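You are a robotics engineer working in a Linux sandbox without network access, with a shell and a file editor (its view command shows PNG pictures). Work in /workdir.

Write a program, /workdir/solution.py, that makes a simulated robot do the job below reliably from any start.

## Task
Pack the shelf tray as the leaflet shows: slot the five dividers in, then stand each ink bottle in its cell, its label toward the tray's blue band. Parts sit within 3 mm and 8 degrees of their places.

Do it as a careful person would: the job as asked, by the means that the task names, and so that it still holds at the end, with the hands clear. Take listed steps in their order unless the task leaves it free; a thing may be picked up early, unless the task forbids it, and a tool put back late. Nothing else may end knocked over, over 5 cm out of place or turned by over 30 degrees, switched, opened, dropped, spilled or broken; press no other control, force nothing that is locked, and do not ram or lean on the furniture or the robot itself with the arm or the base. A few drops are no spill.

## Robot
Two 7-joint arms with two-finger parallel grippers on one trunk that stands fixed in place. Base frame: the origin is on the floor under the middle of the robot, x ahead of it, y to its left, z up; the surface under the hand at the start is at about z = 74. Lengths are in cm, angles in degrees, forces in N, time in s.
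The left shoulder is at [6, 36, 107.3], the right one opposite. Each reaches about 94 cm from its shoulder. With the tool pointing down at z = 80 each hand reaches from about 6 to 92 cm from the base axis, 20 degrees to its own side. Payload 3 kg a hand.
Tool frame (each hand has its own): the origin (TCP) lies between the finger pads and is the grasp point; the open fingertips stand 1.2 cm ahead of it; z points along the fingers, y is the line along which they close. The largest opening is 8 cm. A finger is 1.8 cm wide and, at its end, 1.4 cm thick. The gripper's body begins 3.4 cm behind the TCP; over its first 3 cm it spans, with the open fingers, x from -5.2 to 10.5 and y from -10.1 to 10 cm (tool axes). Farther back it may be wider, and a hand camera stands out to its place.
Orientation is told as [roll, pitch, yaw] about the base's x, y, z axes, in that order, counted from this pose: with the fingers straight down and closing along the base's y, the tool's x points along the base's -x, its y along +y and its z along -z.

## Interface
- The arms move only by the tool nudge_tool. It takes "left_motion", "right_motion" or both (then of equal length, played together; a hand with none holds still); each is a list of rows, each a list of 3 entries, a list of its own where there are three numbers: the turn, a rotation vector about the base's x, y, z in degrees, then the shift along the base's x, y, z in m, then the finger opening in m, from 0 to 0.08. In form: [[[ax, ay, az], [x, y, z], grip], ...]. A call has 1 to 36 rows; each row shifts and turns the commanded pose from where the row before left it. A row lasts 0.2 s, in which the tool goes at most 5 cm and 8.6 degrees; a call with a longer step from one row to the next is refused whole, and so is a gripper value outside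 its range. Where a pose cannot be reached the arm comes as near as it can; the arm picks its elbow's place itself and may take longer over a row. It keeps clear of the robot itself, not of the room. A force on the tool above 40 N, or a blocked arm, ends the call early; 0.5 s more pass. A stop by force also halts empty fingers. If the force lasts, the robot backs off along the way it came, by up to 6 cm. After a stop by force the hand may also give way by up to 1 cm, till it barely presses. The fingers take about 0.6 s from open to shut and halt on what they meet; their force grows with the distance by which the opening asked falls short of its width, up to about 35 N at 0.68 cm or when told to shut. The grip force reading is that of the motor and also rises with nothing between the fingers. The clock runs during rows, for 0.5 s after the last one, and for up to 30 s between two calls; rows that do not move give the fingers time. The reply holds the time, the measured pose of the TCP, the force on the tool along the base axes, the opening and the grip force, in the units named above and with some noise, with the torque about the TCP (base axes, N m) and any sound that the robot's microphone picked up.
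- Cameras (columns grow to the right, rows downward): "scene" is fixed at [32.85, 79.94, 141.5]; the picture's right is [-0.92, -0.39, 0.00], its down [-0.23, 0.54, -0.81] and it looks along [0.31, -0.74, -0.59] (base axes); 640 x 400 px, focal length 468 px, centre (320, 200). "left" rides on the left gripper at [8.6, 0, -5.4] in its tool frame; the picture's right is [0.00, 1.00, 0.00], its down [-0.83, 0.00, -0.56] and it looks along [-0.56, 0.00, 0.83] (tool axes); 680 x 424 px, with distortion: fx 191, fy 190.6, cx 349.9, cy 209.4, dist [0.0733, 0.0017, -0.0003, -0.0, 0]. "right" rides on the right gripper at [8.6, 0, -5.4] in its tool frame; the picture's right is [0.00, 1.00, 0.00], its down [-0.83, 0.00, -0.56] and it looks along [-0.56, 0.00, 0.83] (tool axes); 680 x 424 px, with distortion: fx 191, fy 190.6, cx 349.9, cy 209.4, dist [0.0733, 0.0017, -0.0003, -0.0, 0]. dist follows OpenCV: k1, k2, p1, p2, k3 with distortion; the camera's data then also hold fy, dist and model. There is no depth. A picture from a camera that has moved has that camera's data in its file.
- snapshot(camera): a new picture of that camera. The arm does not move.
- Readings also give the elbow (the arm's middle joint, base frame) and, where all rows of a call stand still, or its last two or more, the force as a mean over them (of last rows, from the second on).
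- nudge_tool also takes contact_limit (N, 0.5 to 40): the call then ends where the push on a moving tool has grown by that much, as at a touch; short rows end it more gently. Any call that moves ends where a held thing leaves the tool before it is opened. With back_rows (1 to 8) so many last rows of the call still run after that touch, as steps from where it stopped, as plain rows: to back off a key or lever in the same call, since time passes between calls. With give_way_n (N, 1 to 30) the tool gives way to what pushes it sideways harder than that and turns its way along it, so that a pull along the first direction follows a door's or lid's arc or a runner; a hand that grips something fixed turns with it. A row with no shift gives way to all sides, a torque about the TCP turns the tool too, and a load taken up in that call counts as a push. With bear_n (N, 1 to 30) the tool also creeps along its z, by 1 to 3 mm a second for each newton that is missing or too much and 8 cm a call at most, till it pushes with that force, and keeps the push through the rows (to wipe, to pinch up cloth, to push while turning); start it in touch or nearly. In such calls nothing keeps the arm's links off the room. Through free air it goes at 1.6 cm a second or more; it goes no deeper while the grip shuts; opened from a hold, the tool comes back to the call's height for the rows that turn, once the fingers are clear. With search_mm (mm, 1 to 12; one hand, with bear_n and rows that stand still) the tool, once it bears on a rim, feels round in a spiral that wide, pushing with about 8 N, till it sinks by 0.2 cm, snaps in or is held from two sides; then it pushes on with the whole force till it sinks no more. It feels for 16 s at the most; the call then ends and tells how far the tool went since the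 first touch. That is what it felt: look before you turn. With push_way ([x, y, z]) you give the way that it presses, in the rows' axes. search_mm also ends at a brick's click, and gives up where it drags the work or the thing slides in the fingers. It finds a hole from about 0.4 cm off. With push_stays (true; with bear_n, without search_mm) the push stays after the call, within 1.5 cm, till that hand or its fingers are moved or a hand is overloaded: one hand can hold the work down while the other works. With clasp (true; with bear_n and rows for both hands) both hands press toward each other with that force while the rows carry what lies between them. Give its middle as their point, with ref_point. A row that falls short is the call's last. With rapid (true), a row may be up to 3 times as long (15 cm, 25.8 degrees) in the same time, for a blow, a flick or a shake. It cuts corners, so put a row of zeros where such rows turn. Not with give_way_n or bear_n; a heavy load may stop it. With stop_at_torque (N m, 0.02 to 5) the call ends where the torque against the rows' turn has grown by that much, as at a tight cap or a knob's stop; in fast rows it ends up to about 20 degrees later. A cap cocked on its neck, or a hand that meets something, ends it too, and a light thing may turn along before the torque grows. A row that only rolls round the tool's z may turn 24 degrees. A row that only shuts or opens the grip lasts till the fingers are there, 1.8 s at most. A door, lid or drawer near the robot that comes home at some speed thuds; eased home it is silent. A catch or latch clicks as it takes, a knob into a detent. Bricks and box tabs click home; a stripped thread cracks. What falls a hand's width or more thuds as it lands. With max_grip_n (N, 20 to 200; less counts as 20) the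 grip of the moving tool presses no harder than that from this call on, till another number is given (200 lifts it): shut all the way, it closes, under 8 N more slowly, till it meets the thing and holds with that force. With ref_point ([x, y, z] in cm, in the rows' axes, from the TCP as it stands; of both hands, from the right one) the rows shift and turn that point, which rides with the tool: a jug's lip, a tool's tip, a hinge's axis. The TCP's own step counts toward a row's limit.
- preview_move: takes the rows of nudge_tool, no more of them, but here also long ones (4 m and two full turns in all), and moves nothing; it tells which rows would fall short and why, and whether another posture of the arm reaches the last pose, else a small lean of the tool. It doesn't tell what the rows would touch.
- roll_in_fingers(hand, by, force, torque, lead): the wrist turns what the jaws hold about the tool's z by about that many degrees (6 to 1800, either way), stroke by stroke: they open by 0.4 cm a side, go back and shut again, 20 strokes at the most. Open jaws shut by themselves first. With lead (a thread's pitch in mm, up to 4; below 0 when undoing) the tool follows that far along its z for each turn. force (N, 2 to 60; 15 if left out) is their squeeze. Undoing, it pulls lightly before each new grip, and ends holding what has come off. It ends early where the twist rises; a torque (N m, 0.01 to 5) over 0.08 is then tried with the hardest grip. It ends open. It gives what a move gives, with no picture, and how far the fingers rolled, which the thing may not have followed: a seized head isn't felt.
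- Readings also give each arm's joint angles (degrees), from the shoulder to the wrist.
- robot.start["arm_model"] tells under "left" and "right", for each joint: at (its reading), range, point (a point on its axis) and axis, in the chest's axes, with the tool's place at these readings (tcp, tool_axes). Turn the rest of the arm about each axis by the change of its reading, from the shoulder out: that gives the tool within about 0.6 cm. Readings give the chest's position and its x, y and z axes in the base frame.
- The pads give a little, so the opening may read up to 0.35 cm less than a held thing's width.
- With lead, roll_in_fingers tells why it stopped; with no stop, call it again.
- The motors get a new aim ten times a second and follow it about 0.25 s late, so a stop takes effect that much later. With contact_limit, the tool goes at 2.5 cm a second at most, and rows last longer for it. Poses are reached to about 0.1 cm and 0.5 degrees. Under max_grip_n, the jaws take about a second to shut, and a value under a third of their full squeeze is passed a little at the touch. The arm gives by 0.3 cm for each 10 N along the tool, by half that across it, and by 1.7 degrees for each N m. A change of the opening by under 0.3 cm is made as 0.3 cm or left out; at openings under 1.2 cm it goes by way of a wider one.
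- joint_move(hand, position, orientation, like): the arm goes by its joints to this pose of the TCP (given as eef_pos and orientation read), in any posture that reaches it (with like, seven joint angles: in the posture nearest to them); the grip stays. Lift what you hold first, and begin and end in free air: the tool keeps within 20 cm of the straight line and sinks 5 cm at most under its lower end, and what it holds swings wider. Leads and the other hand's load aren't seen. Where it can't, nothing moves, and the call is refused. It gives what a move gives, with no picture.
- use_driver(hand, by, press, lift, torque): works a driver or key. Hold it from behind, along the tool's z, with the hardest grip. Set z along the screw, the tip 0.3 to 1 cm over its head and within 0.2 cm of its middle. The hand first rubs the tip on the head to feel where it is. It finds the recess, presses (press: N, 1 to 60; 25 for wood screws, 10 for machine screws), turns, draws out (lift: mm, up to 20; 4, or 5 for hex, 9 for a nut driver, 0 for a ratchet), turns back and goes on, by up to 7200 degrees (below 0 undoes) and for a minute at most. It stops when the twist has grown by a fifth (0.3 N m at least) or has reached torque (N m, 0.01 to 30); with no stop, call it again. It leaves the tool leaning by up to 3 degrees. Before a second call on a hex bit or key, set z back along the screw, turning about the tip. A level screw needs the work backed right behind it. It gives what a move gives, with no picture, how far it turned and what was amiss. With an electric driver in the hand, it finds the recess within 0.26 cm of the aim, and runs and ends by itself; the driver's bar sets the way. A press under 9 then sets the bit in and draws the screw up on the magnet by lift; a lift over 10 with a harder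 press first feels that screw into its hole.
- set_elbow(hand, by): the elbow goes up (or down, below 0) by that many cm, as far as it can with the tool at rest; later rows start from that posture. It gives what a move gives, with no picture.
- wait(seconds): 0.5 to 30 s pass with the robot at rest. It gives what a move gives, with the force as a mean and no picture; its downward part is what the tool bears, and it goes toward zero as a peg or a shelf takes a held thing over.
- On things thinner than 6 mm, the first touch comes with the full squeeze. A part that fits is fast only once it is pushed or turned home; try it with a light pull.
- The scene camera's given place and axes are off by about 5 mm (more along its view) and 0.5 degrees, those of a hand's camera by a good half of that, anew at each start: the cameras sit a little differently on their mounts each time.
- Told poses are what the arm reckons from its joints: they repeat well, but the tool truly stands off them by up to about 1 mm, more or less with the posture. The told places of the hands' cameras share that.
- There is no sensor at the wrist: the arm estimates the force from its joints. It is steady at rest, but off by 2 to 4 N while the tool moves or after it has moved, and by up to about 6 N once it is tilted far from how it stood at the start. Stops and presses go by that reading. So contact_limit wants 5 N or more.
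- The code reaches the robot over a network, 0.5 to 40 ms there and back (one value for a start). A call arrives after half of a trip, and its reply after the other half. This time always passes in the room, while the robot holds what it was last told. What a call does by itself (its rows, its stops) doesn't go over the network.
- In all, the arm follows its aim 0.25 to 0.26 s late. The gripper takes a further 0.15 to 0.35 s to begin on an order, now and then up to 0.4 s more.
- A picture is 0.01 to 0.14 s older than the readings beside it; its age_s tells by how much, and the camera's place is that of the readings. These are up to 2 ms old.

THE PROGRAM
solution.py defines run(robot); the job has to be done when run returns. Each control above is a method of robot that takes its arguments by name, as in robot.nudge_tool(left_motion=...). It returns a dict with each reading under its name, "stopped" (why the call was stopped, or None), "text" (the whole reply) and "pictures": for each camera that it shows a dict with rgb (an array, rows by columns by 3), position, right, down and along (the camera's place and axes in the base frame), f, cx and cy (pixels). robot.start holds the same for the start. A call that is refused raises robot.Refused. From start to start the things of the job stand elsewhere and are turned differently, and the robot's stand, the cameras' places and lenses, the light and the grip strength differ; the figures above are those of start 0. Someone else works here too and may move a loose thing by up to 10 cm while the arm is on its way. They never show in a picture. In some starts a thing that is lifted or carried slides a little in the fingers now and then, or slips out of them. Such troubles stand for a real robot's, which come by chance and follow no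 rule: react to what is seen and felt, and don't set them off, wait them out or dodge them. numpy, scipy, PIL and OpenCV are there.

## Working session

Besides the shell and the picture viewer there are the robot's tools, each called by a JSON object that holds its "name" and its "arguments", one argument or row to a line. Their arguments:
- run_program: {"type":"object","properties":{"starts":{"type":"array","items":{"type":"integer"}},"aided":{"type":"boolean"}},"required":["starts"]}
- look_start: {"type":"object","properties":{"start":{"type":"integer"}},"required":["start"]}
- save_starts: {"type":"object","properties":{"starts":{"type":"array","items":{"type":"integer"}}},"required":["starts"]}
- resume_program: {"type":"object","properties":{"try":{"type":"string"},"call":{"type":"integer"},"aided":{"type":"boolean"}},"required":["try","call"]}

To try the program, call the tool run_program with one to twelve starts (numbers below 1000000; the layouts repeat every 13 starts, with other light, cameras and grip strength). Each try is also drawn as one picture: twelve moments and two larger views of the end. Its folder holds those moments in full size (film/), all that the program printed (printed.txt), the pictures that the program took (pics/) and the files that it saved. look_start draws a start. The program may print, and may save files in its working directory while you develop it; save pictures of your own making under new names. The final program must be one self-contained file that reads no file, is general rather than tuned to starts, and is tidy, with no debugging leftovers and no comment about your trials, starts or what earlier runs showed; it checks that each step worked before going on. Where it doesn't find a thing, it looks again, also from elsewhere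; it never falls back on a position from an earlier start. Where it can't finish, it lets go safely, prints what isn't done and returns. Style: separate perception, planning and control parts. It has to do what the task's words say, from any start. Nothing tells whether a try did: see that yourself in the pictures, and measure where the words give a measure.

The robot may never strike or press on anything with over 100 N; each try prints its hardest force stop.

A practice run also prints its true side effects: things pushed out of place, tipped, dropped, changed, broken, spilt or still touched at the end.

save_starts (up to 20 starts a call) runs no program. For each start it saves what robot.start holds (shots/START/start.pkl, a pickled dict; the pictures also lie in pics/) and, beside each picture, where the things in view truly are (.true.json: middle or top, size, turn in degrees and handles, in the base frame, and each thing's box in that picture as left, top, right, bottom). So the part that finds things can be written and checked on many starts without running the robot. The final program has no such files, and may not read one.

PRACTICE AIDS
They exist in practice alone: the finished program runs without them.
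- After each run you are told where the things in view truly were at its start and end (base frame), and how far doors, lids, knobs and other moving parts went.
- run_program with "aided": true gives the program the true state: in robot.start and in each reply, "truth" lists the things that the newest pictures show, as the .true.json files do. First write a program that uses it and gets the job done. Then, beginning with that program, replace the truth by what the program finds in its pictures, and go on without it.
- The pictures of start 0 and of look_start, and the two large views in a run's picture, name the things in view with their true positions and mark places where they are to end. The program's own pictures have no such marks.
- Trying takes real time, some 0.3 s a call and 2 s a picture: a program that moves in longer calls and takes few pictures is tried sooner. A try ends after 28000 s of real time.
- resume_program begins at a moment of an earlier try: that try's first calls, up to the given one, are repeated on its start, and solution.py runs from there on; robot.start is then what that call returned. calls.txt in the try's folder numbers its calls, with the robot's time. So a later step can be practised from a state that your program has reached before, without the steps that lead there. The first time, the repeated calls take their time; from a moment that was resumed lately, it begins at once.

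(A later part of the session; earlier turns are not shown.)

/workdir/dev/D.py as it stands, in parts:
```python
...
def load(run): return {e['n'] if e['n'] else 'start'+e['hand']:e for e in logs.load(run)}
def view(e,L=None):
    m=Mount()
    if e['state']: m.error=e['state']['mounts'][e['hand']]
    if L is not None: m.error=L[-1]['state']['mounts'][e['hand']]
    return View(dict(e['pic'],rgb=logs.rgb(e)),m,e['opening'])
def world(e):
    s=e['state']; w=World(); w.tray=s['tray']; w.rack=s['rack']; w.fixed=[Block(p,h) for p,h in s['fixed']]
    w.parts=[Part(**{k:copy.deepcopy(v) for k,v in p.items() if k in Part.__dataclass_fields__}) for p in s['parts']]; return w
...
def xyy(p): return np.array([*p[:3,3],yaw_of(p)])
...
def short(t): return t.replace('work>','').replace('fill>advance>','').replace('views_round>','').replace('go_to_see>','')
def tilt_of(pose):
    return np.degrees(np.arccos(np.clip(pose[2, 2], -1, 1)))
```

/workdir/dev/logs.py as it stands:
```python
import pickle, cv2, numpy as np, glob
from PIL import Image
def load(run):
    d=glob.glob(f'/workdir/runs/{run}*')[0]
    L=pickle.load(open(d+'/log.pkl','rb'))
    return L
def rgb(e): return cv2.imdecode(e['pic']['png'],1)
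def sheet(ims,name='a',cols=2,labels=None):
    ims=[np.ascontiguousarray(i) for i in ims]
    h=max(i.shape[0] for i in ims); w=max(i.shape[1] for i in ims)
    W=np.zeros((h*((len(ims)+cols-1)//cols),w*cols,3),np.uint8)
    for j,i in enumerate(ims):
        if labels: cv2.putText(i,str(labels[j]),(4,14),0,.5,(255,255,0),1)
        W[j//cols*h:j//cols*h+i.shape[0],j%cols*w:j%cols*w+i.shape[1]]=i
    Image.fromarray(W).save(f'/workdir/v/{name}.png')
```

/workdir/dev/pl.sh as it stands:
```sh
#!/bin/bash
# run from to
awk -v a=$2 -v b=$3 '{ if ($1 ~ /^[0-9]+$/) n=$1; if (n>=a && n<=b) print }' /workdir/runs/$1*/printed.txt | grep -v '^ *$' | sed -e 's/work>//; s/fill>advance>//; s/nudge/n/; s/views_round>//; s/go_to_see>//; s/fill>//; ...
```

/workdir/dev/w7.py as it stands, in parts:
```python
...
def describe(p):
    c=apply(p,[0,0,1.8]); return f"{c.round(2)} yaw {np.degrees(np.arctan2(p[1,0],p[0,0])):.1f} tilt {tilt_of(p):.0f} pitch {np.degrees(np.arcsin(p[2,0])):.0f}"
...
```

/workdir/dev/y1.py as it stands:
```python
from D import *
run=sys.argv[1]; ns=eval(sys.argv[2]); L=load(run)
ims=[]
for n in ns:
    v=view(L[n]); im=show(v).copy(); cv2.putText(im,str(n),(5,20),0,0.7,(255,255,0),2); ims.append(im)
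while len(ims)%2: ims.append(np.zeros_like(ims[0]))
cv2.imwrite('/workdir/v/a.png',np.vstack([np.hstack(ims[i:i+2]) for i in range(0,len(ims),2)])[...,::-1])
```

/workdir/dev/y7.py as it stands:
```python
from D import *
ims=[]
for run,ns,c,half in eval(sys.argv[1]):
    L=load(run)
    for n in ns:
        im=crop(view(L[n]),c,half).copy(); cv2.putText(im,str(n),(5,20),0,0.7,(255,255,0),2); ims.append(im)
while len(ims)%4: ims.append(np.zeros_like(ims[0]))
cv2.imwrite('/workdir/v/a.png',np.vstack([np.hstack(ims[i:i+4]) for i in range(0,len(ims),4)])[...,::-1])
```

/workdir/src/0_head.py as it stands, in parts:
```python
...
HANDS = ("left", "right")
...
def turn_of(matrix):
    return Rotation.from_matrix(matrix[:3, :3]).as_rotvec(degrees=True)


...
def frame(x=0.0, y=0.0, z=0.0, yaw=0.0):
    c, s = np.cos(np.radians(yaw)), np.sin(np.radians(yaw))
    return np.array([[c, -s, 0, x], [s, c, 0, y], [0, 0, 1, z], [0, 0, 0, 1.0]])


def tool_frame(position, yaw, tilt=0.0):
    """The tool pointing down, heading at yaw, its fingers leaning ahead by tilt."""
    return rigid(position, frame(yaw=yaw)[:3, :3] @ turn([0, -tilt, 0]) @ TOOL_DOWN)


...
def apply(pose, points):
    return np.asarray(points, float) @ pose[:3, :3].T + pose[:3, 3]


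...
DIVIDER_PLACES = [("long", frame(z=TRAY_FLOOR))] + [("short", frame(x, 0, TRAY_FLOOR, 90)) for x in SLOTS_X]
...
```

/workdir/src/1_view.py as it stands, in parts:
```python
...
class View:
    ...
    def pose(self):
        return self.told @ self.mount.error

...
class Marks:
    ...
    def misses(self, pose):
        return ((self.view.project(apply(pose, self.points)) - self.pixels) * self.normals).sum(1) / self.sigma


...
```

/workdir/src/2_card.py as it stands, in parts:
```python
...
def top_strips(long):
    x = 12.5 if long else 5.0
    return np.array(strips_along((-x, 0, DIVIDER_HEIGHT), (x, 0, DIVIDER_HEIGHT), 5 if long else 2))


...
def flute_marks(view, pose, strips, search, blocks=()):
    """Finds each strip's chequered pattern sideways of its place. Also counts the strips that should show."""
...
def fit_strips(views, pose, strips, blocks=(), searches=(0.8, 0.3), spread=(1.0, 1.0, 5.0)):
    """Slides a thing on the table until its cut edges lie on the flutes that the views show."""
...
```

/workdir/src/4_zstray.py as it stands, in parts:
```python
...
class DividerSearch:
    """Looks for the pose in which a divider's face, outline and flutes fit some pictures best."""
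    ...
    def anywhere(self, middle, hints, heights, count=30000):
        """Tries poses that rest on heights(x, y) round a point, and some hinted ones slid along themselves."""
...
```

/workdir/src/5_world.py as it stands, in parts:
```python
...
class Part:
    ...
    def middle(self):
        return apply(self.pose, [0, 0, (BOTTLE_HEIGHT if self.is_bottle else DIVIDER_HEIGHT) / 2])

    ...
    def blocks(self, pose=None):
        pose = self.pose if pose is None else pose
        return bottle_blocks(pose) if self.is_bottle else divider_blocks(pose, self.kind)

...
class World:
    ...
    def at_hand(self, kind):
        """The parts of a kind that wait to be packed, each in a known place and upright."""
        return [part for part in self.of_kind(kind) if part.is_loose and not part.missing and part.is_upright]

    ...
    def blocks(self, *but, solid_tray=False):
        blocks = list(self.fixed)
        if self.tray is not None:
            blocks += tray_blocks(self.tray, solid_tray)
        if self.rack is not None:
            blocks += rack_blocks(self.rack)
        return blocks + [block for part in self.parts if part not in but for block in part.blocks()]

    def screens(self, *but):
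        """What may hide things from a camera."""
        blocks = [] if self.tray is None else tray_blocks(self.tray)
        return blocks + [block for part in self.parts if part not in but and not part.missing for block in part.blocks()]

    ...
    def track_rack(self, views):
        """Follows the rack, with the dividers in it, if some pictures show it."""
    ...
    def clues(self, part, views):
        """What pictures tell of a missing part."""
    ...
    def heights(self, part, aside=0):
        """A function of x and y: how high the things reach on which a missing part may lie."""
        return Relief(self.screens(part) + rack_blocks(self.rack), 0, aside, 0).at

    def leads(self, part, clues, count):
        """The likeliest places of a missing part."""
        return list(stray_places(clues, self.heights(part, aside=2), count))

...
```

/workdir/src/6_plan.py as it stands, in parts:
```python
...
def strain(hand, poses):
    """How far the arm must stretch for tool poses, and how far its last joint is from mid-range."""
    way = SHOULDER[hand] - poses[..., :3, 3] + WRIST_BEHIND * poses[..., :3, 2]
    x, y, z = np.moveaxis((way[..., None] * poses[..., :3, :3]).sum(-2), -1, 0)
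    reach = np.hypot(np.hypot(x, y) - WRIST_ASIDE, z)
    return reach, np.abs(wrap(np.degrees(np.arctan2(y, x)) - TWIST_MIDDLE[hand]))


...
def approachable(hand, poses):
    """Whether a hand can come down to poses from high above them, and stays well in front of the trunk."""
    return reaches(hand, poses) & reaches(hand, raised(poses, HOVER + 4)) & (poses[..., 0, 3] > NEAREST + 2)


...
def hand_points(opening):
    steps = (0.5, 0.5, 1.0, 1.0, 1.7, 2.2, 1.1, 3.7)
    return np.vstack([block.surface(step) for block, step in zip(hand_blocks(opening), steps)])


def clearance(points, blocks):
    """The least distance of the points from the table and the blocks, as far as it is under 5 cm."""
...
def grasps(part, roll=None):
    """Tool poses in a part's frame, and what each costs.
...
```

View /workdir/v/a.png

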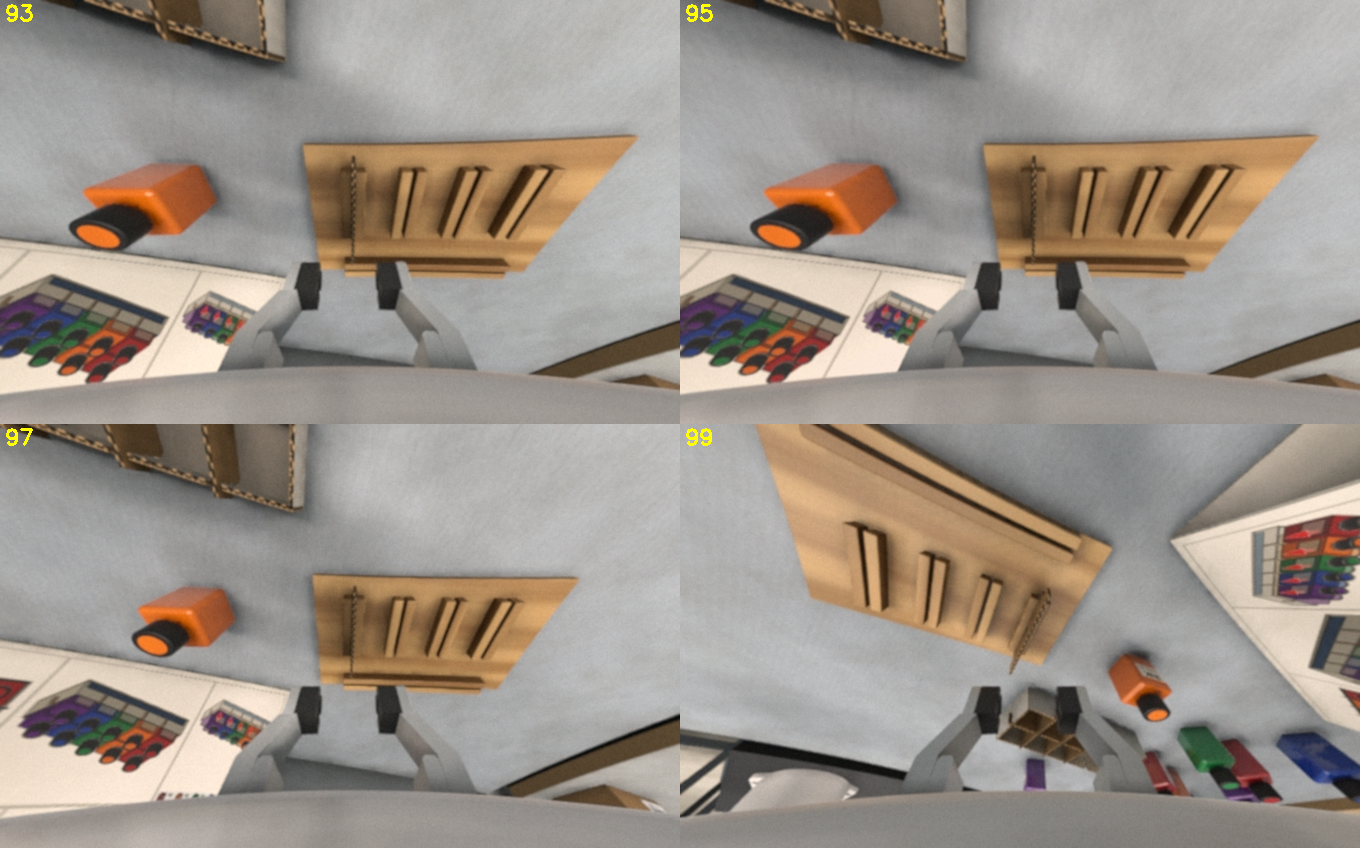

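```bash
cd /workdir/dev && cat y2.py y6.py; cat > z1.py <<'E'
from D import *
L=load('017_start117')
for n in (93,95,97):
    e=L[n]; w=world(L[93]); v=view(e)
    p=[p for p in w.parts if p.kind=='short' and p.is_loose][0]
    print(n,xyy(p.pose))
    for search in (0.6,0.25):
        m,c=flute_marks(v,p.pose,top_strips(False),search,w.screens(p)); print(search,c,m.points,m.sigma,m.misses(p.pose))
    f=fit_strips([v],p.pose,top_strips(False),w.screens(p),(0.6,0.25),(0.01,0.3,1.0)); print(f.share,f.count,xyy(f.pose))
for n,e in L.items():
    if isinstance(n,int) and e['kind']=='snap' and 'hover' in e['tag'] and n<93:
        w=world(e); v=view(e)
        p=min([p for p in w.parts if p.is_loose and not p.is_bottle],key=lambda p:np.linalg.norm(p.pose[:2,3]-v.tool[:2,3]))
        f=fit_strips([v],p.pose,top_strips(p.kind=='long'),w.screens(p),(0.6,0.25),(0.01,0.3,1.0)); print(n,p.kind,f.share,f.count,xyy(f.pose),xyy(p.pose))
E
python z1.py; ./pl.sh 017_start117 96 128 | grep snap | cut -c1-80 | head -8
```

```text
from w7 import *
run=sys.argv[1]; ns=eval(sys.argv[2]); L=load(run)
e=L[ns[-1]]; w=world(e); part=[p for p in w.parts if p.missing and not p.is_bottle][0]
vs=[view(L[n]) for n in ns]
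w.track_rack(vs); clues=w.clues(part,vs)
print(w.leads(part,clues,5), part.pose[:3,3])
print([t for t in e['truth'] if part.kind in t['name']])
S=DividerSearch(clues,part.kind)
heights=Relief(w.screens(part)+rack_blocks(w.rack),0,0,0).at
hints=[part.pose,w.tray]
for m in [*w.leads(part,clues,3),np.append(part.middle[:2],76.5)]:
    p,mer=S.anywhere(m,hints,heights); print(m,describe(p),mer)
if len(sys.argv)>3:
    p=eval(sys.argv[3]); print([S.merit(apply(p,S.CENTRE)[None],p[None,:3,:3],b)/len(clues)/S.half for b in (3.0,1.5,0.7)])
from w7 import *
run=sys.argv[1]; ns=eval(sys.argv[2]); L=load(run)
e=L[ns[-1]]; w=world(e); part=[p for p in w.parts if p.missing][0]
vs=[view(L[n]) for n in ns]
w.track_rack(vs); clues=w.clues(part,vs)
print(np.array(w.leads(part,clues,5)))
print([t for t in e['truth'] if part.kind in t['name']])
print(w.find_divider(part,clues,np.append(part.middle[:2],76.5)),describe(part.pose),w.is_ready(part))
93 [72.56 25.48 74.8  17.78]
0.6 2 [[-2.5  0.   3.6]] [0.33] [-18.04]
0.25 2 [] [] []
0.5 2 [72.41 25.94 74.8  17.55]
95 [72.56 25.48 74.8  17.78]
0.6 2 [[-2.5  0.   3.6]] [0.31] [-19.63]
0.25 2 [] [] []
0.5 2 [72.41 25.95 74.8  17.54]
97 [72.56 25.48 74.8  17.78]
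0.6 2 [[-2.5  0.   3.6]
 [ 2.5  0.   3.6]] [0.32 0.4 ] [-15.49 -11.9 ]
0.25 2 [] [] []
1.0 2 [72.4  25.98 74.8  18.08]
39 long 0.8 5 [ 78.82  36.94  74.8  -72.3 ] [ 78.86  36.96  74.8  -72.22]
54 short 1.0 2 [67.48 41.32 74.8  17.78] [67.52 41.2  74.8  17.78]
67 short 1.0 2 [69.12 36.21 74.8  18.  ] [69.2  35.96 74.8  17.78]
80 short 1.0 2 [70.76 31.1  74.8  17.97] [70.88 30.72 74.8  17.78]
  97  162.6 snap l locate>search_round>look
  99  168.0 snap l locate>search_round>look
 101  171.5 snap l locate>search_round>look
 103  176.7 snap l locate>search_round>look
 105  187.4 snap l locate>look_everywhere>sweep
 107  190.0 snap l locate>look_everywhere>sweep
 109  192.5 snap l locate>look_everywhere>sweep
 113  198.0 snap r locate>look_everywhere>sweep
```

```bash
cd /workdir/dev && cat > z2.py <<'E'
from w7 import *
run='017_start117'; L=load(run)
for ns in ([97,99,101,103],):
    e=L[ns[-1]]; w=world(e); part=[p for p in w.parts if p.missing and not p.is_bottle][0]
    vs=[view(L[n]) for n in ns]
    print('rack',xyy(w.rack)); w.track_rack(vs); print('rack',xyy(w.rack), xyy(part.pose)); clues=w.clues(part,vs)
    S=DividerSearch(clues,part.kind)
    for m in [*w.leads(part,clues,2),np.append(part.middle[:2],76.5)]:
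        p,mer=S.anywhere(m,[part.pose],w.heights(part)); print(m,describe(p),mer)
    f=fit_strips(vs,part.pose,top_strips(False),w.screens(part),(0.6,0.25),(0.01,0.3,1.0)); print(f.share,f.count,xyy(f.pose))
    for v in vs:
        f=fit_strips([v],part.pose,top_strips(False),w.screens(part),(0.6,0.25),(0.01,0.3,1.0)); print(f.share,f.count,xyy(f.pose))
print(L[-1]['state']['mounts'])
E
python z2.py; cat w7.py | head -40
```

```text
rack [ 78.86  36.96  74.   -72.22]
rack [ 78.73  37.38  74.   -72.14] [72.45 25.9  74.8  17.86]
[72.45 25.9  76.5 ] [73.24 28.72 76.49] yaw 15.6 tilt 70 pitch 0 0.9317863854498589
1.0 8 [72.42 25.99 74.8  17.8 ]
1.0 2 [72.42 26.   74.8  18.16]
1.0 2 [72.42 25.99 74.8  17.56]
1.0 2 [72.42 26.   74.8  18.3 ]
1.0 2 [72.43 25.95 74.8  17.03]
{'left': array([[ 1.  ,  0.  ,  0.  ,  0.13],
       [-0.  ,  1.  ,  0.  ,  0.16],
       [-0.  , -0.  ,  1.  , -0.4 ],
       [ 0.  ,  0.  ,  0.  ,  1.  ]]), 'right': array([[ 1.  , -0.  ,  0.  ,  0.23],
       [ 0.  ,  1.  ,  0.  , -0.1 ],
       [-0.  , -0.  ,  1.  ,  0.04],
       [ 0.  ,  0.  ,  0.  ,  1.  ]])}
from D import *
import time
cases=pickle.load(open('cases.pkl','rb'))
FOUND=pickle.load(open('found.pkl','rb'))
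def setup(k):
    c=cases[k]; L=load(c['run']); t=c['t']; kind=t['name'].split()[0]
    e=L[c['ns'][-1]]; w=world(e); part=[p for p in w.parts if p.missing and not p.is_bottle][0]
    vs=[view(L[n]) for n in c['ns']]
    w.parts+=[Part(kk,p) for j,(r,kk,p) in FOUND.items() if r==c['run'] and j<k]; w.fixed=w.fixed[:2]
    return c,t,w,part,vs
def describe(p):
    c=apply(p,[0,0,1.8]); return f"{c.round(2)} yaw {np.degrees(np.arctan2(p[1,0],p[0,0])):.1f} tilt {tilt_of(p):.0f} pitch {np.degrees(np.arcsin(p[2,0])):.0f}"
if __name__=='__main__':
  out={}
  for k in (eval(sys.argv[1]) if len(sys.argv)>1 else range(len(cases))):
    c,t,w,part,vs=setup(k); t0=time.time()
    part.pose=frame(*part.pose[:2,3],74,yaw_of(part.pose))
    ok=w.find_divider(part,w.clues(part,vs),np.append(part.pose[:2,3],76.5))
    err=(np.array(t['centre'])-part.middle)@part.pose[:3,:3]
    print(k,part.kind,ok,'ready' if w.is_ready(part) else '     ','packed' if part.place is not None else '',f"{time.time()-t0:.0f}s err",err,describe(part.pose),'|',t['yaw'],t['tilt'],flush=True)
    out[k]=part.pose
  pickle.dump(out,open(f'poses_{sys.argv[2]}.pkl','wb'))
```

```bash
cd /workdir/dev && cat > z3.py <<'E'
from D import *
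L=load('017_start109'); e=L[52]; w=world(e)
place=DIVIDER_PLACES[1][1]
print(xyy(w.tray@place))
goals=[w.tray@place,w.tray@place@frame(yaw=180)]
for part in w.at_hand('short')[:1]:
    poses,costs=grasps(part)
    for hand in HANDS:
        for g in goals:
            t=g@poses; r,tw=strain(hand,t)
            for k in np.argsort(r)[:6]:
                print(hand,r[k].round(1),tw[k].round(0),t[k][:3,3],t[k][:3,2],approachable(hand,t[k]),round(clearance(apply(t[k],hand_points(2.0)),w.blocks(part)),2),'start',approachable(hand,part.pose@poses[k]),round(clearance(apply(part.pose@poses[k],hand_points(3.0)),w.blocks(part)),2))
E
python z3.py; ls ../runs | grep -E "start(5|18|31)$"; grep -h -m3 -E "slide_tray" ../runs/*/printed.txt | head
```

```text
[ 82.52   0.23  74.4  -86.79]
left 71.0 136.0 [82.4   2.42 78.  ] [ 0.04 -0.76 -0.64] False 0.55 start False 0.45
left 71.0 44.0 [82.4   2.42 78.  ] [ 0.04 -0.76 -0.64] False -1.21 start True -0.81
left 71.2 143.0 [82.4   2.42 78.  ] [ 0.04 -0.64 -0.77] False 0.59 start False 0.43
left 71.2 37.0 [82.4   2.42 78.  ] [ 0.04 -0.64 -0.77] False 0.59 start True 0.43
left 71.7 31.0 [82.4   2.42 78.  ] [ 0.03 -0.5  -0.87] False 0.67 start True 0.43
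left 71.7 149.0 [82.4   2.42 78.  ] [ 0.03 -0.5  -0.87] False 0.67 start False 0.43
left 71.0 136.0 [82.4   2.42 78.  ] [ 0.04 -0.76 -0.64] False 0.55 start False 0.15
left 71.0 44.0 [82.4   2.42 78.  ] [ 0.04 -0.76 -0.64] False -1.21 start False -0.81
left 71.2 143.0 [82.4   2.42 78.  ] [ 0.04 -0.64 -0.77] False 0.59 start False 0.43
left 71.2 37.0 [82.4   2.42 78.  ] [ 0.04 -0.64 -0.77] False 0.59 start False 0.43
left 71.7 31.0 [82.4   2.42 78.  ] [ 0.03 -0.5  -0.87] False 0.67 start False 0.43
left 71.7 149.0 [82.4   2.42 78.  ] [ 0.03 -0.5  -0.87] False 0.67 start False 0.43
right 72.8 47.0 [82.64 -1.97 78.  ] [-0.04  0.76 -0.64] False -1.21 start False -0.81
right 72.8 133.0 [82.64 -1.97 78.  ] [-0.04  0.76 -0.64] False -0.03 start False 0.15
right 72.8 42.0 [82.64 -1.97 78.  ] [-0.04  0.64 -0.77] False 0.59 start False 0.43
right 72.8 138.0 [82.64 -1.97 78.  ] [-0.04  0.64 -0.77] False 0.59 start False 0.43
right 73.1 37.0 [82.64 -1.97 78.  ] [-0.03  0.5  -0.87] False 0.67 start False 0.43
right 73.1 143.0 [82.64 -1.97 78.  ] [-0.03  0.5  -0.87] False 0.67 start False 0.43
right 72.8 133.0 [82.64 -1.97 78.  ] [-0.04  0.76 -0.64] False -0.03 start False 0.45
right 72.8 47.0 [82.64 -1.97 78.  ] [-0.04  0.76 -0.64] False -1.21 start False -0.81
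right 72.8 42.0 [82.64 -1.97 78.  ] [-0.04  0.64 -0.77] False 0.59 start False 0.43
right 72.8 138.0 [82.64 -1.97 78.  ] [-0.04  0.64 -0.77] False 0.59 start False 0.43
right 73.1 37.0 [82.64 -1.97 78.  ] [-0.03  0.5  -0.87] False 0.67 start False 0.43
right 73.1 143.0 [82.64 -1.97 78.  ] [-0.03  0.5  -0.87] False 0.67 start False 0.43
008_start5
015_start5
```

```bash
cd /workdir/dev && cat ed.py; ./pl.sh 017_start108 178 222 | cut -c1-150; ./pl.sh 017_start114 70 80 | cut -c1-150
```

```text
def sub(p,old,new,n=1):
    p='/workdir/src/'+p; s=open(p).read(); assert old in s,(p,old); open(p,'w').write(s.replace(old,new,n))
def cut(p,a,b):
    """removes and returns the text from a up to b"""
    p='/workdir/src/'+p; s=open(p).read(); i=s.index(a); j=s.index(b,i) if b else len(s); open(p,'w').write(s[:i]+s[j:]); return s[i:j]
def swap(p,a,b,new):
    p='/workdir/src/'+p; s=open(p).read(); i=s.index(a); j=s.index(b,i) if b else len(s); open(p,'w').write(s[:i]+new+s[j:])
 178  305.9 n l pack>let_go n5 p[51.34,23.12,89.68] o[-0.3,-0.2,-79.4] F[0.0,-0.7,-1.1] g3.63 j[25,4,-9] 
 179  305.9 snap l pack>look
 180  310.2 n l take>hover_over>use>fly n16 p[59.94,55.01,101.01] o[0.0,0.1,0.0] F[-0.3,0.1,-0.6] g3.63 j[6,9,-26] 
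 181  311.0 set_e l take>hover_over>use>fly n0 p[59.95,54.98,101.02] o[0.0,0.0,0.0] F[-0.4,0.1,-0.8] g3.63 j[6,9,-26] 
 182  315.0 n r take>hover_over>fly n16 p[88.72,-14.49,89.61] o[-0.1,-29.7,53.1] F[-0.4,1.7,0.1] g5.02 j[2,62,17] 
 183  315.0 snap r take>hover_over>look
 184  316.6 n r take n4 p[88.75,-14.55,84.01] o[-0.1,-29.7,53.1] F[0.3,2.3,0.4] g5.02 j[3,69,17] 
 185  318.5 n r take n7 p[88.82,-14.63,81.58] o[0.4,-30.0,53.4] F[-0.1,1.4,-0.6] g5.02 j[3,72,18] 
 186  320.1 n r take n1 p[88.82,-14.62,81.57] o[0.3,-29.9,53.3] F[-0.1,1.3,-0.2] g2.71 j[3,72,18] 
 187  320.1 snap r take>hold_of_bottle
 188  325.2 n r pack>carry n21 p[59.88,4.42,87.33] o[0.2,-29.9,-0.7] F[1.5,1.2,-1.9] g2.71 j[79,40,-41] 
 189  325.2 snap r pack>check_hold>look
 190  326.5 n r pack>line_up n3 p[59.46,4.27,87.36] o[0.5,-30.3,-2.6] F[2.4,1.4,-1.0] g2.71 j[81,40,-43] 
 191  328.4 n r pack>lower n13 p[59.51,4.14,85.23] o[0.4,-30.4,-2.7] F[1.7,0.1,-1.7] g2.71 j[80,43,-41] row 7 (right hand): the force on the tool chan
 192  329.7 n r pack n4 p[59.47,4.17,87.35] o[0.5,-30.3,-2.7] F[1.9,0.2,-3.3] g2.71 j[81,40,-43] 
 193  329.7 snap r pack>check_hold>look
 194  331.1 n r pack>line_up n3 p[59.36,4.25,87.36] o[0.2,-29.9,-2.5] F[2.1,0.4,-1.1] g2.71 j[81,40,-43] 
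 195  333.0 n r pack>lower n13 p[59.48,4.18,85.25] o[0.2,-29.9,-2.5] F[1.2,-0.6,-0.6] g2.71 j[79,43,-40] row 7 (right hand): the force on the tool cha
 196  334.3 n r pack n4 p[59.35,4.26,87.38] o[0.2,-29.9,-2.5] F[0.5,0.0,-3.2] g2.71 j[81,40,-42] 
 197  334.3 snap r pack>check_hold>look
 198  336.2 n r pack>line_up n6 p[59.12,4.41,87.31] o[0.5,-30.3,-2.6] F[-0.9,0.4,-2.2] g2.71 j[82,40,-43] 
 199  337.9 n r pack>lower n13 p[59.23,4.41,85.55] o[0.5,-30.4,-2.7] F[0.5,-0.5,-0.2] g2.71 j[80,42,-41] row 6 (right hand): the force on the tool cha
 200  339.2 n r pack n4 p[59.08,4.4,87.28] o[0.5,-30.3,-2.6] F[1.1,0.9,-4.1] g2.71 j[82,40,-43] 
 201  339.2 snap r pack>check_hold>look
 202  340.5 n r pack>check_hold n3 p[59.1,4.41,88.78] o[0.5,-30.3,-2.6] F[0.5,1.6,-3.8] g2.71 j[83,39,-44] 
 203  340.5 snap r pack>check_hold>look
 204  342.4 n r pack>line_up n6 p[59.49,4.05,87.29] o[0.1,-31.0,-3.0] F[0.2,-0.2,-0.4] g2.71 j[82,41,-44] 
 205  344.3 n r pack>lower n13 p[59.51,4.07,85.07] o[0.1,-31.0,-3.0] F[-0.6,1.1,-0.7] g2.71 j[80,43,-41] row 7 (right hand): the force on the tool cha
 206  345.6 n r pack n4 p[59.52,4.07,87.34] o[0.1,-31.0,-3.0] F[1.6,1.0,-3.2] g2.71 j[82,41,-43] 
 207  345.6 snap r pack>check_hold>look
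 208  347.0 n r pack>line_up n3 p[59.55,4.4,87.4] o[0.6,-29.9,-2.7] F[1.2,0.8,-0.9] g2.71 j[80,40,-42] 
 209  348.8 n r pack>lower n13 p[59.57,4.54,85.55] o[0.7,-30.0,-2.7] F[2.5,-0.2,1.2] g2.71 j[79,42,-40] row 6 (right hand): the force on the tool chan
 210  350.1 n r pack n4 p[59.47,4.45,87.31] o[0.6,-29.9,-2.7] F[-0.1,0.4,-4.1] g2.71 j[80,40,-42] 
 211  350.1 snap r pack>check_hold>look
 212  351.4 n r pack>line_up n3 p[59.24,3.92,87.39] o[0.0,-30.1,-2.9] F[-0.1,2.7,-2.3] g2.71 j[82,40,-43] 
 213  353.3 n r pack>lower n13 p[59.32,3.91,85.19] o[0.0,-30.1,-2.9] F[-0.4,-0.4,-1.6] g2.71 j[80,42,-41] row 7 (right hand): the force on the tool ch
 214  354.6 n r pack n4 p[59.22,3.89,87.38] o[0.1,-30.1,-2.9] F[0.7,1.5,-1.9] g2.71 j[82,40,-43] 
Setback: the red bottle did not go in.
 215  358.2 n r empty_hand>set_aside>stand>carry n14 p[69.73,-5.92,83.39] o[0.3,-29.6,-11.9] F[1.2,0.1,-0.5] g2.71 j[62,48,-36] 
 216  358.2 snap r empty_hand>set_aside>stand>check_hold>look
 217  360.1 n r empty_hand>set_aside>stand>line_up n6 p[69.83,-5.83,83.36] o[0.3,-29.6,-11.9] F[0.5,0.5,-0.2] g2.71 j[61,48,-36] 
 218  361.8 n r empty_hand>set_aside>stand>lower n6 p[69.85,-5.86,81.61] o[0.5,-29.5,-12.4] F[2.2,-0.2,2.4] g2.71 j[60,50,-35] 
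 219  363.2 n r empty_hand>set_aside>stand>let_go n1 p[69.82,-5.84,81.58] o[0.4,-29.5,-12.3] F[1.0,0.9,0.2] g3.6 j[60,50,-35] 
 220  364.8 n r empty_hand>set_aside>stand>let_go n5 p[69.8,-5.83,89.56] o[0.4,-29.5,-12.3] F[-0.7,0.0,-2.2] g3.6 j[65,41,-40] 
 221  364.8 snap r empty_hand>set_aside>stand>look
  70  169.6 n r pick_up_divider>hand_over n11 p[44.62,-2.6,85.57] o[44.9,0.1,0.3] F[1.6,0.3,-0.8] g4.0 j[19,16,16] 
  71  170.9 n r pick_up_divider>hand_over n1 p[44.58,-2.58,85.56] o[45.1,0.1,0.3] F[-0.3,1.1,-0.2] g0.24 j[19,16,16] 
  72  172.0 n l pick_up_divider>hand_over n1 p[60.85,-0.4,85.21] o[45.3,6.8,-172.9] F[-2.0,1.2,-1.3] g4.78 j[-3,56,29] 
  73  175.5 n l pick_up_divider>hand_over n20 p[59.99,18.36,88.2] o[45.5,7.2,-172.6] F[-1.6,1.3,-1.2] g4.78 j[-36,54,47] 
Setback: the left arm fell short.
  74  181.8 n r empty_hand>set_aside>stand>carry n24 p[43.98,-51.3,79.37] o[0.2,0.4,90.1] F[-0.6,-1.2,-0.1] g0.24 j[-16,14,-5] 
  75  181.8 snap r empty_hand>set_aside>stand>check_hold>look
  76  183.1 n r empty_hand>set_aside>stand>line_up n3 p[43.98,-51.3,79.38] o[0.0,-0.1,90.0] F[0.1,-1.7,-0.2] g0.24 j[-17,14,-4] 
  77  186.0 n r empty_hand>set_aside>stand n19 p[43.95,-51.28,77.51] o[0.1,-0.1,90.1] F[1.2,-0.4,-1.6] g0.24 j[-16,18,-4] row 12 (right hand): the for
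  78  186.8 n r empty_hand>set_aside>stand n1 p[43.96,-51.29,77.5] o[0.0,-0.1,90.0] F[0.4,0.1,1.2] g0.24 j[-16,18,-4] 
  79  187.7 n r empty_hand>set_aside>stand>let_go n1 p[43.96,-51.29,77.42] o[0.0,-0.1,90.0] F[1.1,-0.6,-2.0] g2.02 j[-16,18,-4] 
  80  189.2 n r empty_hand>set_aside>stand>let_go n5 p[43.98,-51.31,85.49] o[-0.1,0.0,90.0] F[-0.1,-0.6,-1.4] g2.02 j[-13,3,-9] 
```

```bash
cd /workdir/dev && ./pl.sh 017_start114 36 70 | cut -c1-120 | grep -v snap | awk 'NR%2==1'; python y7.py "[('017_start108',[187],(88.8,-14.5,78),8),('017_start108',[189,201,211],(59.3,4,82),8),('017_start108',[221],(69.8,-5.8,78),8)]"; cat > z4.py <<'E'
from D import *
L=load('017_start108')
for n in range(183,240):
    e=L.get(n)
    if e and e['kind']=='snap':
        s=L[n+1]['state'] if n+1 in L else e['state']
        p=[p for p in s['parts'] if p['kind']=='red' and p['place'] is None][0]
        print(n,short(e['tag']),xyy(p['pose']),'tilt %.1f'%tilt_of(p['pose']),'tray',xyy(s['tray']), None if s['hold'] is None else (s['hold'][:3,3],turn_of(s['hold'])))
E
python z4.py
```

```text
  36   75.4 set_e l survey>find_band>fly n0 p[65.26,3.69,87.67] o[0.0,-19.9,160.1] F[-2.2,1.0,0.4] g7.99 j[16,49,17] 
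  39   85.8 n l take>hover_over>fly n5 p[83.87,47.13,86.38] o[0.1,0.2,82.6] F[-1.8,0.2,1.6] g3.0 j[9,66,-35] 
  42   88.8 n l take n4 p[83.72,47.14,80.73] o[0.1,0.2,82.6] F[-1.0,-1.3,0.5] g3.0 j[8,70,-32] 
  44   91.8 n l take n1 p[83.76,47.1,78.41] o[0.0,-0.3,82.7] F[-1.2,0.1,0.7] g0.22 j[8,73,-32] 
  48   98.8 n l stand>line_up n3 p[55.35,30.03,79.35] o[-0.1,-0.1,-0.1] F[-1.0,-1.1,1.0] g0.22 j[30,25,-20] 
  50  102.5 n l stand n1 p[55.32,29.99,77.6] o[-0.1,-0.1,-0.1] F[-1.8,-0.3,3.3] g0.22 j[29,27,-18] 
  52  105.2 n l stand>let_go n5 p[55.32,30.0,85.49] o[-0.1,-0.1,-0.1] F[-0.6,0.1,0.1] g2.02 j[35,15,-26] 
  55  114.5 n l locate>search_round>fly n23 p[43.33,26.34,89.26] o[-0.1,0.2,80.1] F[-1.0,-0.4,0.9] g2.02 j[25,-8,-11] 
  59  125.3 n l locate>search_round>fly n10 p[45.96,33.4,89.27] o[-0.1,0.1,-120.0] F[-0.8,-0.9,-0.7] g2.02 j[17,-5,-14] 
  63  146.2 n l pick_up_divider>take n4 p[39.19,32.17,78.06] o[0.1,9.9,-0.8] F[-2.1,1.3,1.7] g4.62 j[10,11,-2] 
  65  150.9 n l pick_up_divider>take n1 p[39.16,32.15,75.36] o[0.0,9.9,-0.8] F[-1.6,-0.3,4.1] g4.62 j[8,17,-1] 
  67  160.5 n l pick_up_divider>hand_over>carry n35 p[60.85,-0.43,85.14] o[45.5,6.6,-172.9] F[-1.0,0.7,-1.5] g3.48 j[-3,
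  69  166.8 n r pick_up_divider>hand_over n14 p[44.62,-5.77,88.68] o[44.9,0.1,0.3] F[1.5,0.5,-1.3] g4.0 j[17,8,15] 
183 take>hover_over>look [ 88.81 -14.6   74.   158.33] tilt 0.0 tray [ 55.73  13.65  74.   101.01] None
187 take>hold_of_bottle [ 88.99 -14.5   74.   155.18] tilt 0.0 tray [ 55.73  13.65  74.   101.01] (array([ 3.59, -0.14,  6.67]), array([-122.45,  -99.41,   32.44]))
189 pack>check_hold>look [ 60.09   4.3   79.76 101.18] tilt 0.1 tray [55.59 13.57 74.   99.48] (array([ 3.63, -0.14,  6.64]), array([-122.39,  -99.19,   32.7 ]))
193 pack>check_hold>look [59.68  4.08 79.78 99.43] tilt 0.2 tray [55.55 13.55 74.   99.39] (array([ 3.61, -0.14,  6.65]), array([-122.43,  -99.29,   32.57]))
197 pack>check_hold>look [59.53  4.14 79.82 99.43] tilt 0.2 tray [55.52 13.55 74.   99.38] (array([ 3.64, -0.14,  6.58]), array([-122.03,  -98.98,   33.15]))
201 pack>check_hold>look [59.25  4.31 79.77 99.48] tilt 0.4 tray [55.51 13.58 74.   99.44] (array([ 3.64, -0.14,  6.58]), array([-122.03,  -98.98,   33.15]))
203 pack>check_hold>look [59.27  4.32 81.27 99.48] tilt 0.4 tray [55.5  13.6  74.   99.28] (array([ 3.63, -0.14,  6.59]), array([-122.28,  -98.66,   33.29]))
207 pack>check_hold>look [59.8   3.93 79.83 99.17] tilt 0.4 tray [55.5  13.57 74.   99.21] (array([ 3.61, -0.14,  6.65]), array([-122.42,  -99.29,   32.58]))
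211 pack>check_hold>look [59.65  4.37 79.74 99.43] tilt 0.3 tray [55.54 13.55 74.   99.3 ] (array([ 3.58, -0.14,  6.67]), array([-122.68,  -99.24,   32.45]))
216 empty_hand>set_aside>stand>check_hold>look [69.89 -6.06 75.83 90.23] tilt 0.3 tray [55.54 13.55 74.   99.3 ] (array([ 3.6 , -0.14,  6.61]), array([-122.92,  -99.28,   32.23]))
221 empty_hand>set_aside>stand>look [69.81 -5.77 74.   91.96] tilt 0.0 tray [55.54 13.55 74.   99.3 ] None
223 look [69.81 -5.74 74.   93.34] tilt 0.0 tray [55.54 13.55 74.   99.3 ] None
225 take>hover_over>look [69.81 -5.74 74.   93.86] tilt 0.0 tray [55.4  13.46 74.   98.85] None
229 take>hold_of_bottle [69.87 -5.73 74.   94.31] tilt 0.0 tray [55.4  13.46 74.   98.85] (array([-0.11,  0.01,  7.34]), array([127.95, 126.5 ,   0.46]))
231 pack>check_hold>look [59.36  4.   79.8  98.95] tilt 0.2 tray [55.4  13.49 74.   98.81] (array([-0.07,  0.01,  7.34]), array([-127.59, -126.9 ,   -0.27]))Traceback (most recent call last):
  File "/workdir/dev/z4.py", line 7, in <module>
    p=[p for p in s['parts'] if p['kind']=='red' and p['place'] is None][0]
      ~~~~~~~~~~~~~~~~~~~~~~~~~~~~~~~~~~~~~~~~~~~~~~~~~~~~~~~~~~~~~~~~~~^^^
IndexError: list index out of range
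```

View /workdir/v/a.png

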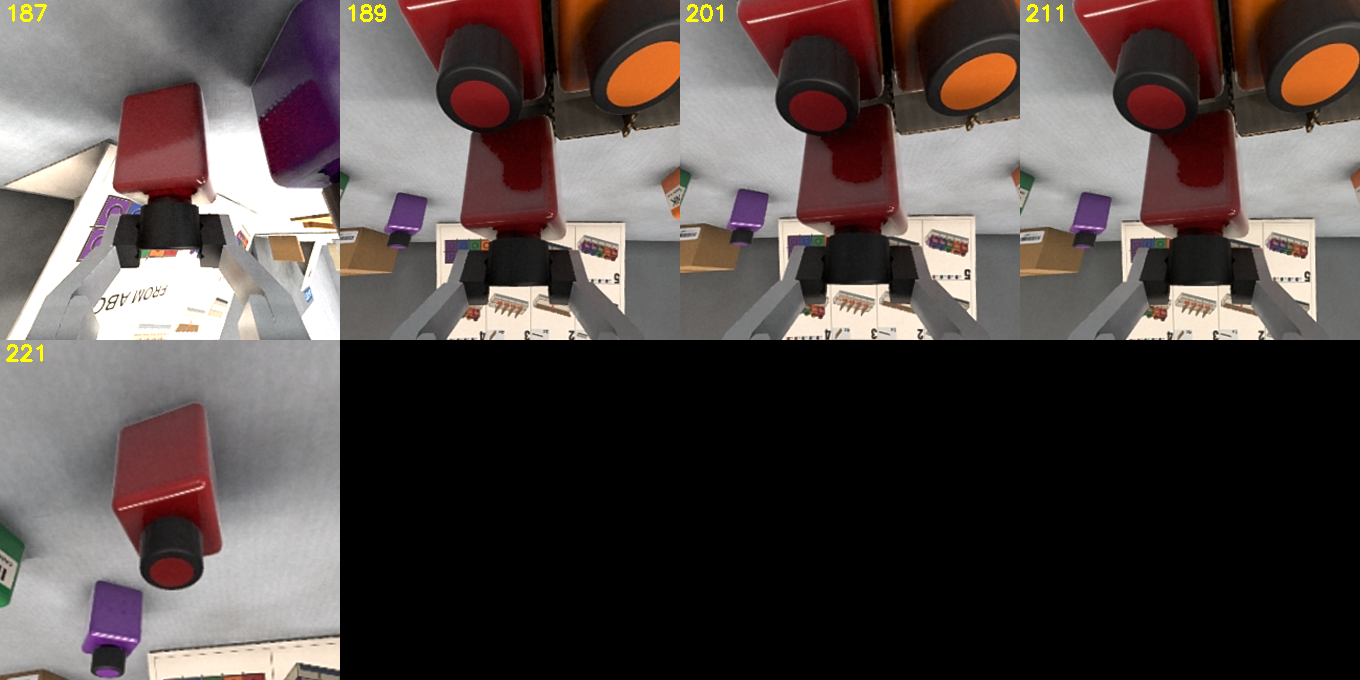

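```bash
cd /workdir/dev && cat > z5.py <<'E'
from D import *
L=load('017_start114'); e=L[37]; w=world(e)
part=w.at_hand('long')[0]; print(xyy(part.pose),[ (xyy(b.pose),b.half) for b in w.fixed])
for along in (-11.3,-9,-7,-5,0,5,7,9,11.3):
  for yaw in (0,180):
    row=[]
    for tilt in (-40,-20,0,20,40):
        t=part.pose@tool_frame([along,0,3.6],yaw,tilt); P=apply(t,hand_points(3.0))
        row.append(f"{strain('left',t)[0]:.1f}/{clearance(P,w.fixed):.1f}")
    print(along,yaw,t[:2,3],row)
E
python z5.py; python y1.py 017_start114 "[41,45]"; ./pl.sh 016_start101 38 66 | cut -c1-100 | grep -v snap | awk 'NR%3==1'
```

```text
[ 82.33  35.92  74.8  -97.5 ] [(array([ 97.39,  18.5 ,  86.73, -90.  ]), (22.2, 4, 15.0)), (array([102., -40.,  80.,  90.]), (10.75, 8.75, 6))]
-11.3 0 [83.8  47.12] ['68.6/-2.1', '68.9/-1.5', '70.3/-0.1', '72.5/1.4', '75.5/1.0']
-11.3 180 [83.8  47.12] ['75.5/2.9', '72.5/3.0', '70.3/1.8', '68.9/-0.5', '68.6/-1.6']
-9 0 [83.5  44.84] ['68.4/-2.7', '68.5/-2.0', '69.7/-1.4', '71.8/-0.9', '74.6/1.0']
-9 180 [83.5  44.84] ['74.6/2.5', '71.8/0.9', '69.7/-0.4', '68.5/-1.4', '68.4/-1.9']
-7 0 [83.24 42.86] ['68.2/-2.5', '68.2/-1.7', '69.2/-1.4', '71.1/-1.2', '73.8/-0.7']
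-7 180 [83.24 42.86] ['73.8/0.5', '71.1/-1.1', '69.2/-1.4', '68.2/-1.7', '68.2/-2.2']
-5 0 [82.98 40.88] ['68.1/-2.2', '68.0/-1.5', '68.8/-1.3', '70.6/-1.4', '73.1/-1.0']
-5 180 [82.98 40.88] ['73.1/-1.1', '70.6/-1.4', '68.8/-1.4', '68.0/-1.5', '68.1/-2.0']
0 0 [82.33 35.92] ['68.1/-1.6', '67.6/-0.9', '68.0/-1.3', '69.3/-1.9', '71.4/-2.0']
0 180 [82.33 35.92] ['71.4/-2.0', '69.3/-1.7', '68.0/-1.4', '67.6/-0.9', '68.1/-1.4']
5 0 [81.68 30.96] ['68.5/-1.0', '67.6/-0.3', '67.5/-0.7', '68.4/-1.3', '70.1/-1.9']
5 180 [81.68 30.96] ['70.1/-2.5', '68.4/-1.8', '67.5/-1.0', '67.6/-0.3', '68.5/-0.7']
7 0 [81.42 28.98] ['68.7/-0.7', '67.6/-0.0', '67.4/-0.5', '68.1/-1.1', '69.7/-1.7']
7 180 [81.42 28.98] ['69.7/-2.3', '68.1/-1.5', '67.4/-0.7', '67.6/-0.0', '68.7/-0.5']
9 0 [81.15 27.  ] ['69.0/-0.5', '67.8/0.2', '67.4/-0.2', '67.9/-0.8', '69.3/-1.4']
9 180 [81.15 27.  ] ['69.3/-2.0', '67.9/-1.3', '67.4/-0.5', '67.8/0.2', '69.0/-0.3']
11.3 0 [80.85 24.72] ['69.4/-0.2', '68.0/0.5', '67.4/0.0', '67.7/-0.5', '68.9/-1.1']
11.3 180 [80.85 24.72] ['68.9/-1.7', '67.7/-1.0', '67.4/-0.2', '68.0/0.5', '69.4/0.0']
  38   84.0 n l take>hover_over>fly n19 p[83.88,47.19,86.3] o[0.1,-0.1,-97.7] F[1.5,1.7,2.1] g3.01 j
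  42   88.5 n l take n1 p[83.8,47.21,78.39] o[0.2,0.0,-97.6] F[1.5,0.5,0.9] g0.22 j[-7,68,-3] 
  47   99.3 n l stand n19 p[43.94,41.33,77.58] o[-0.2,-0.2,-90.0] F[0.6,0.9,-0.7] g0.22 j[-3,16,-3] 
  50  102.7 n l stand>let_go n5 p[43.96,41.39,85.54] o[-0.1,-0.2,-90.0] F[0.2,1.7,-2.0] g2.02 j[0,-1
  55  118.2 n l locate>search_round>fly n36 p[47.91,30.18,89.3] o[0.3,0.1,-179.9] F[-0.9,0.0,1.1] g2
  61  142.6 n l take n4 p[43.96,31.14,80.03] o[0.1,0.0,-90.2] F[-0.5,1.4,0.9] g3.02 j[-4,11,9] 
  65  149.3 n l pack>carry n15 p[54.44,9.0,83.39] o[0.3,0.0,-110.5] F[-1.3,1.6,0.8] g0.2 j[11,24,17]
```

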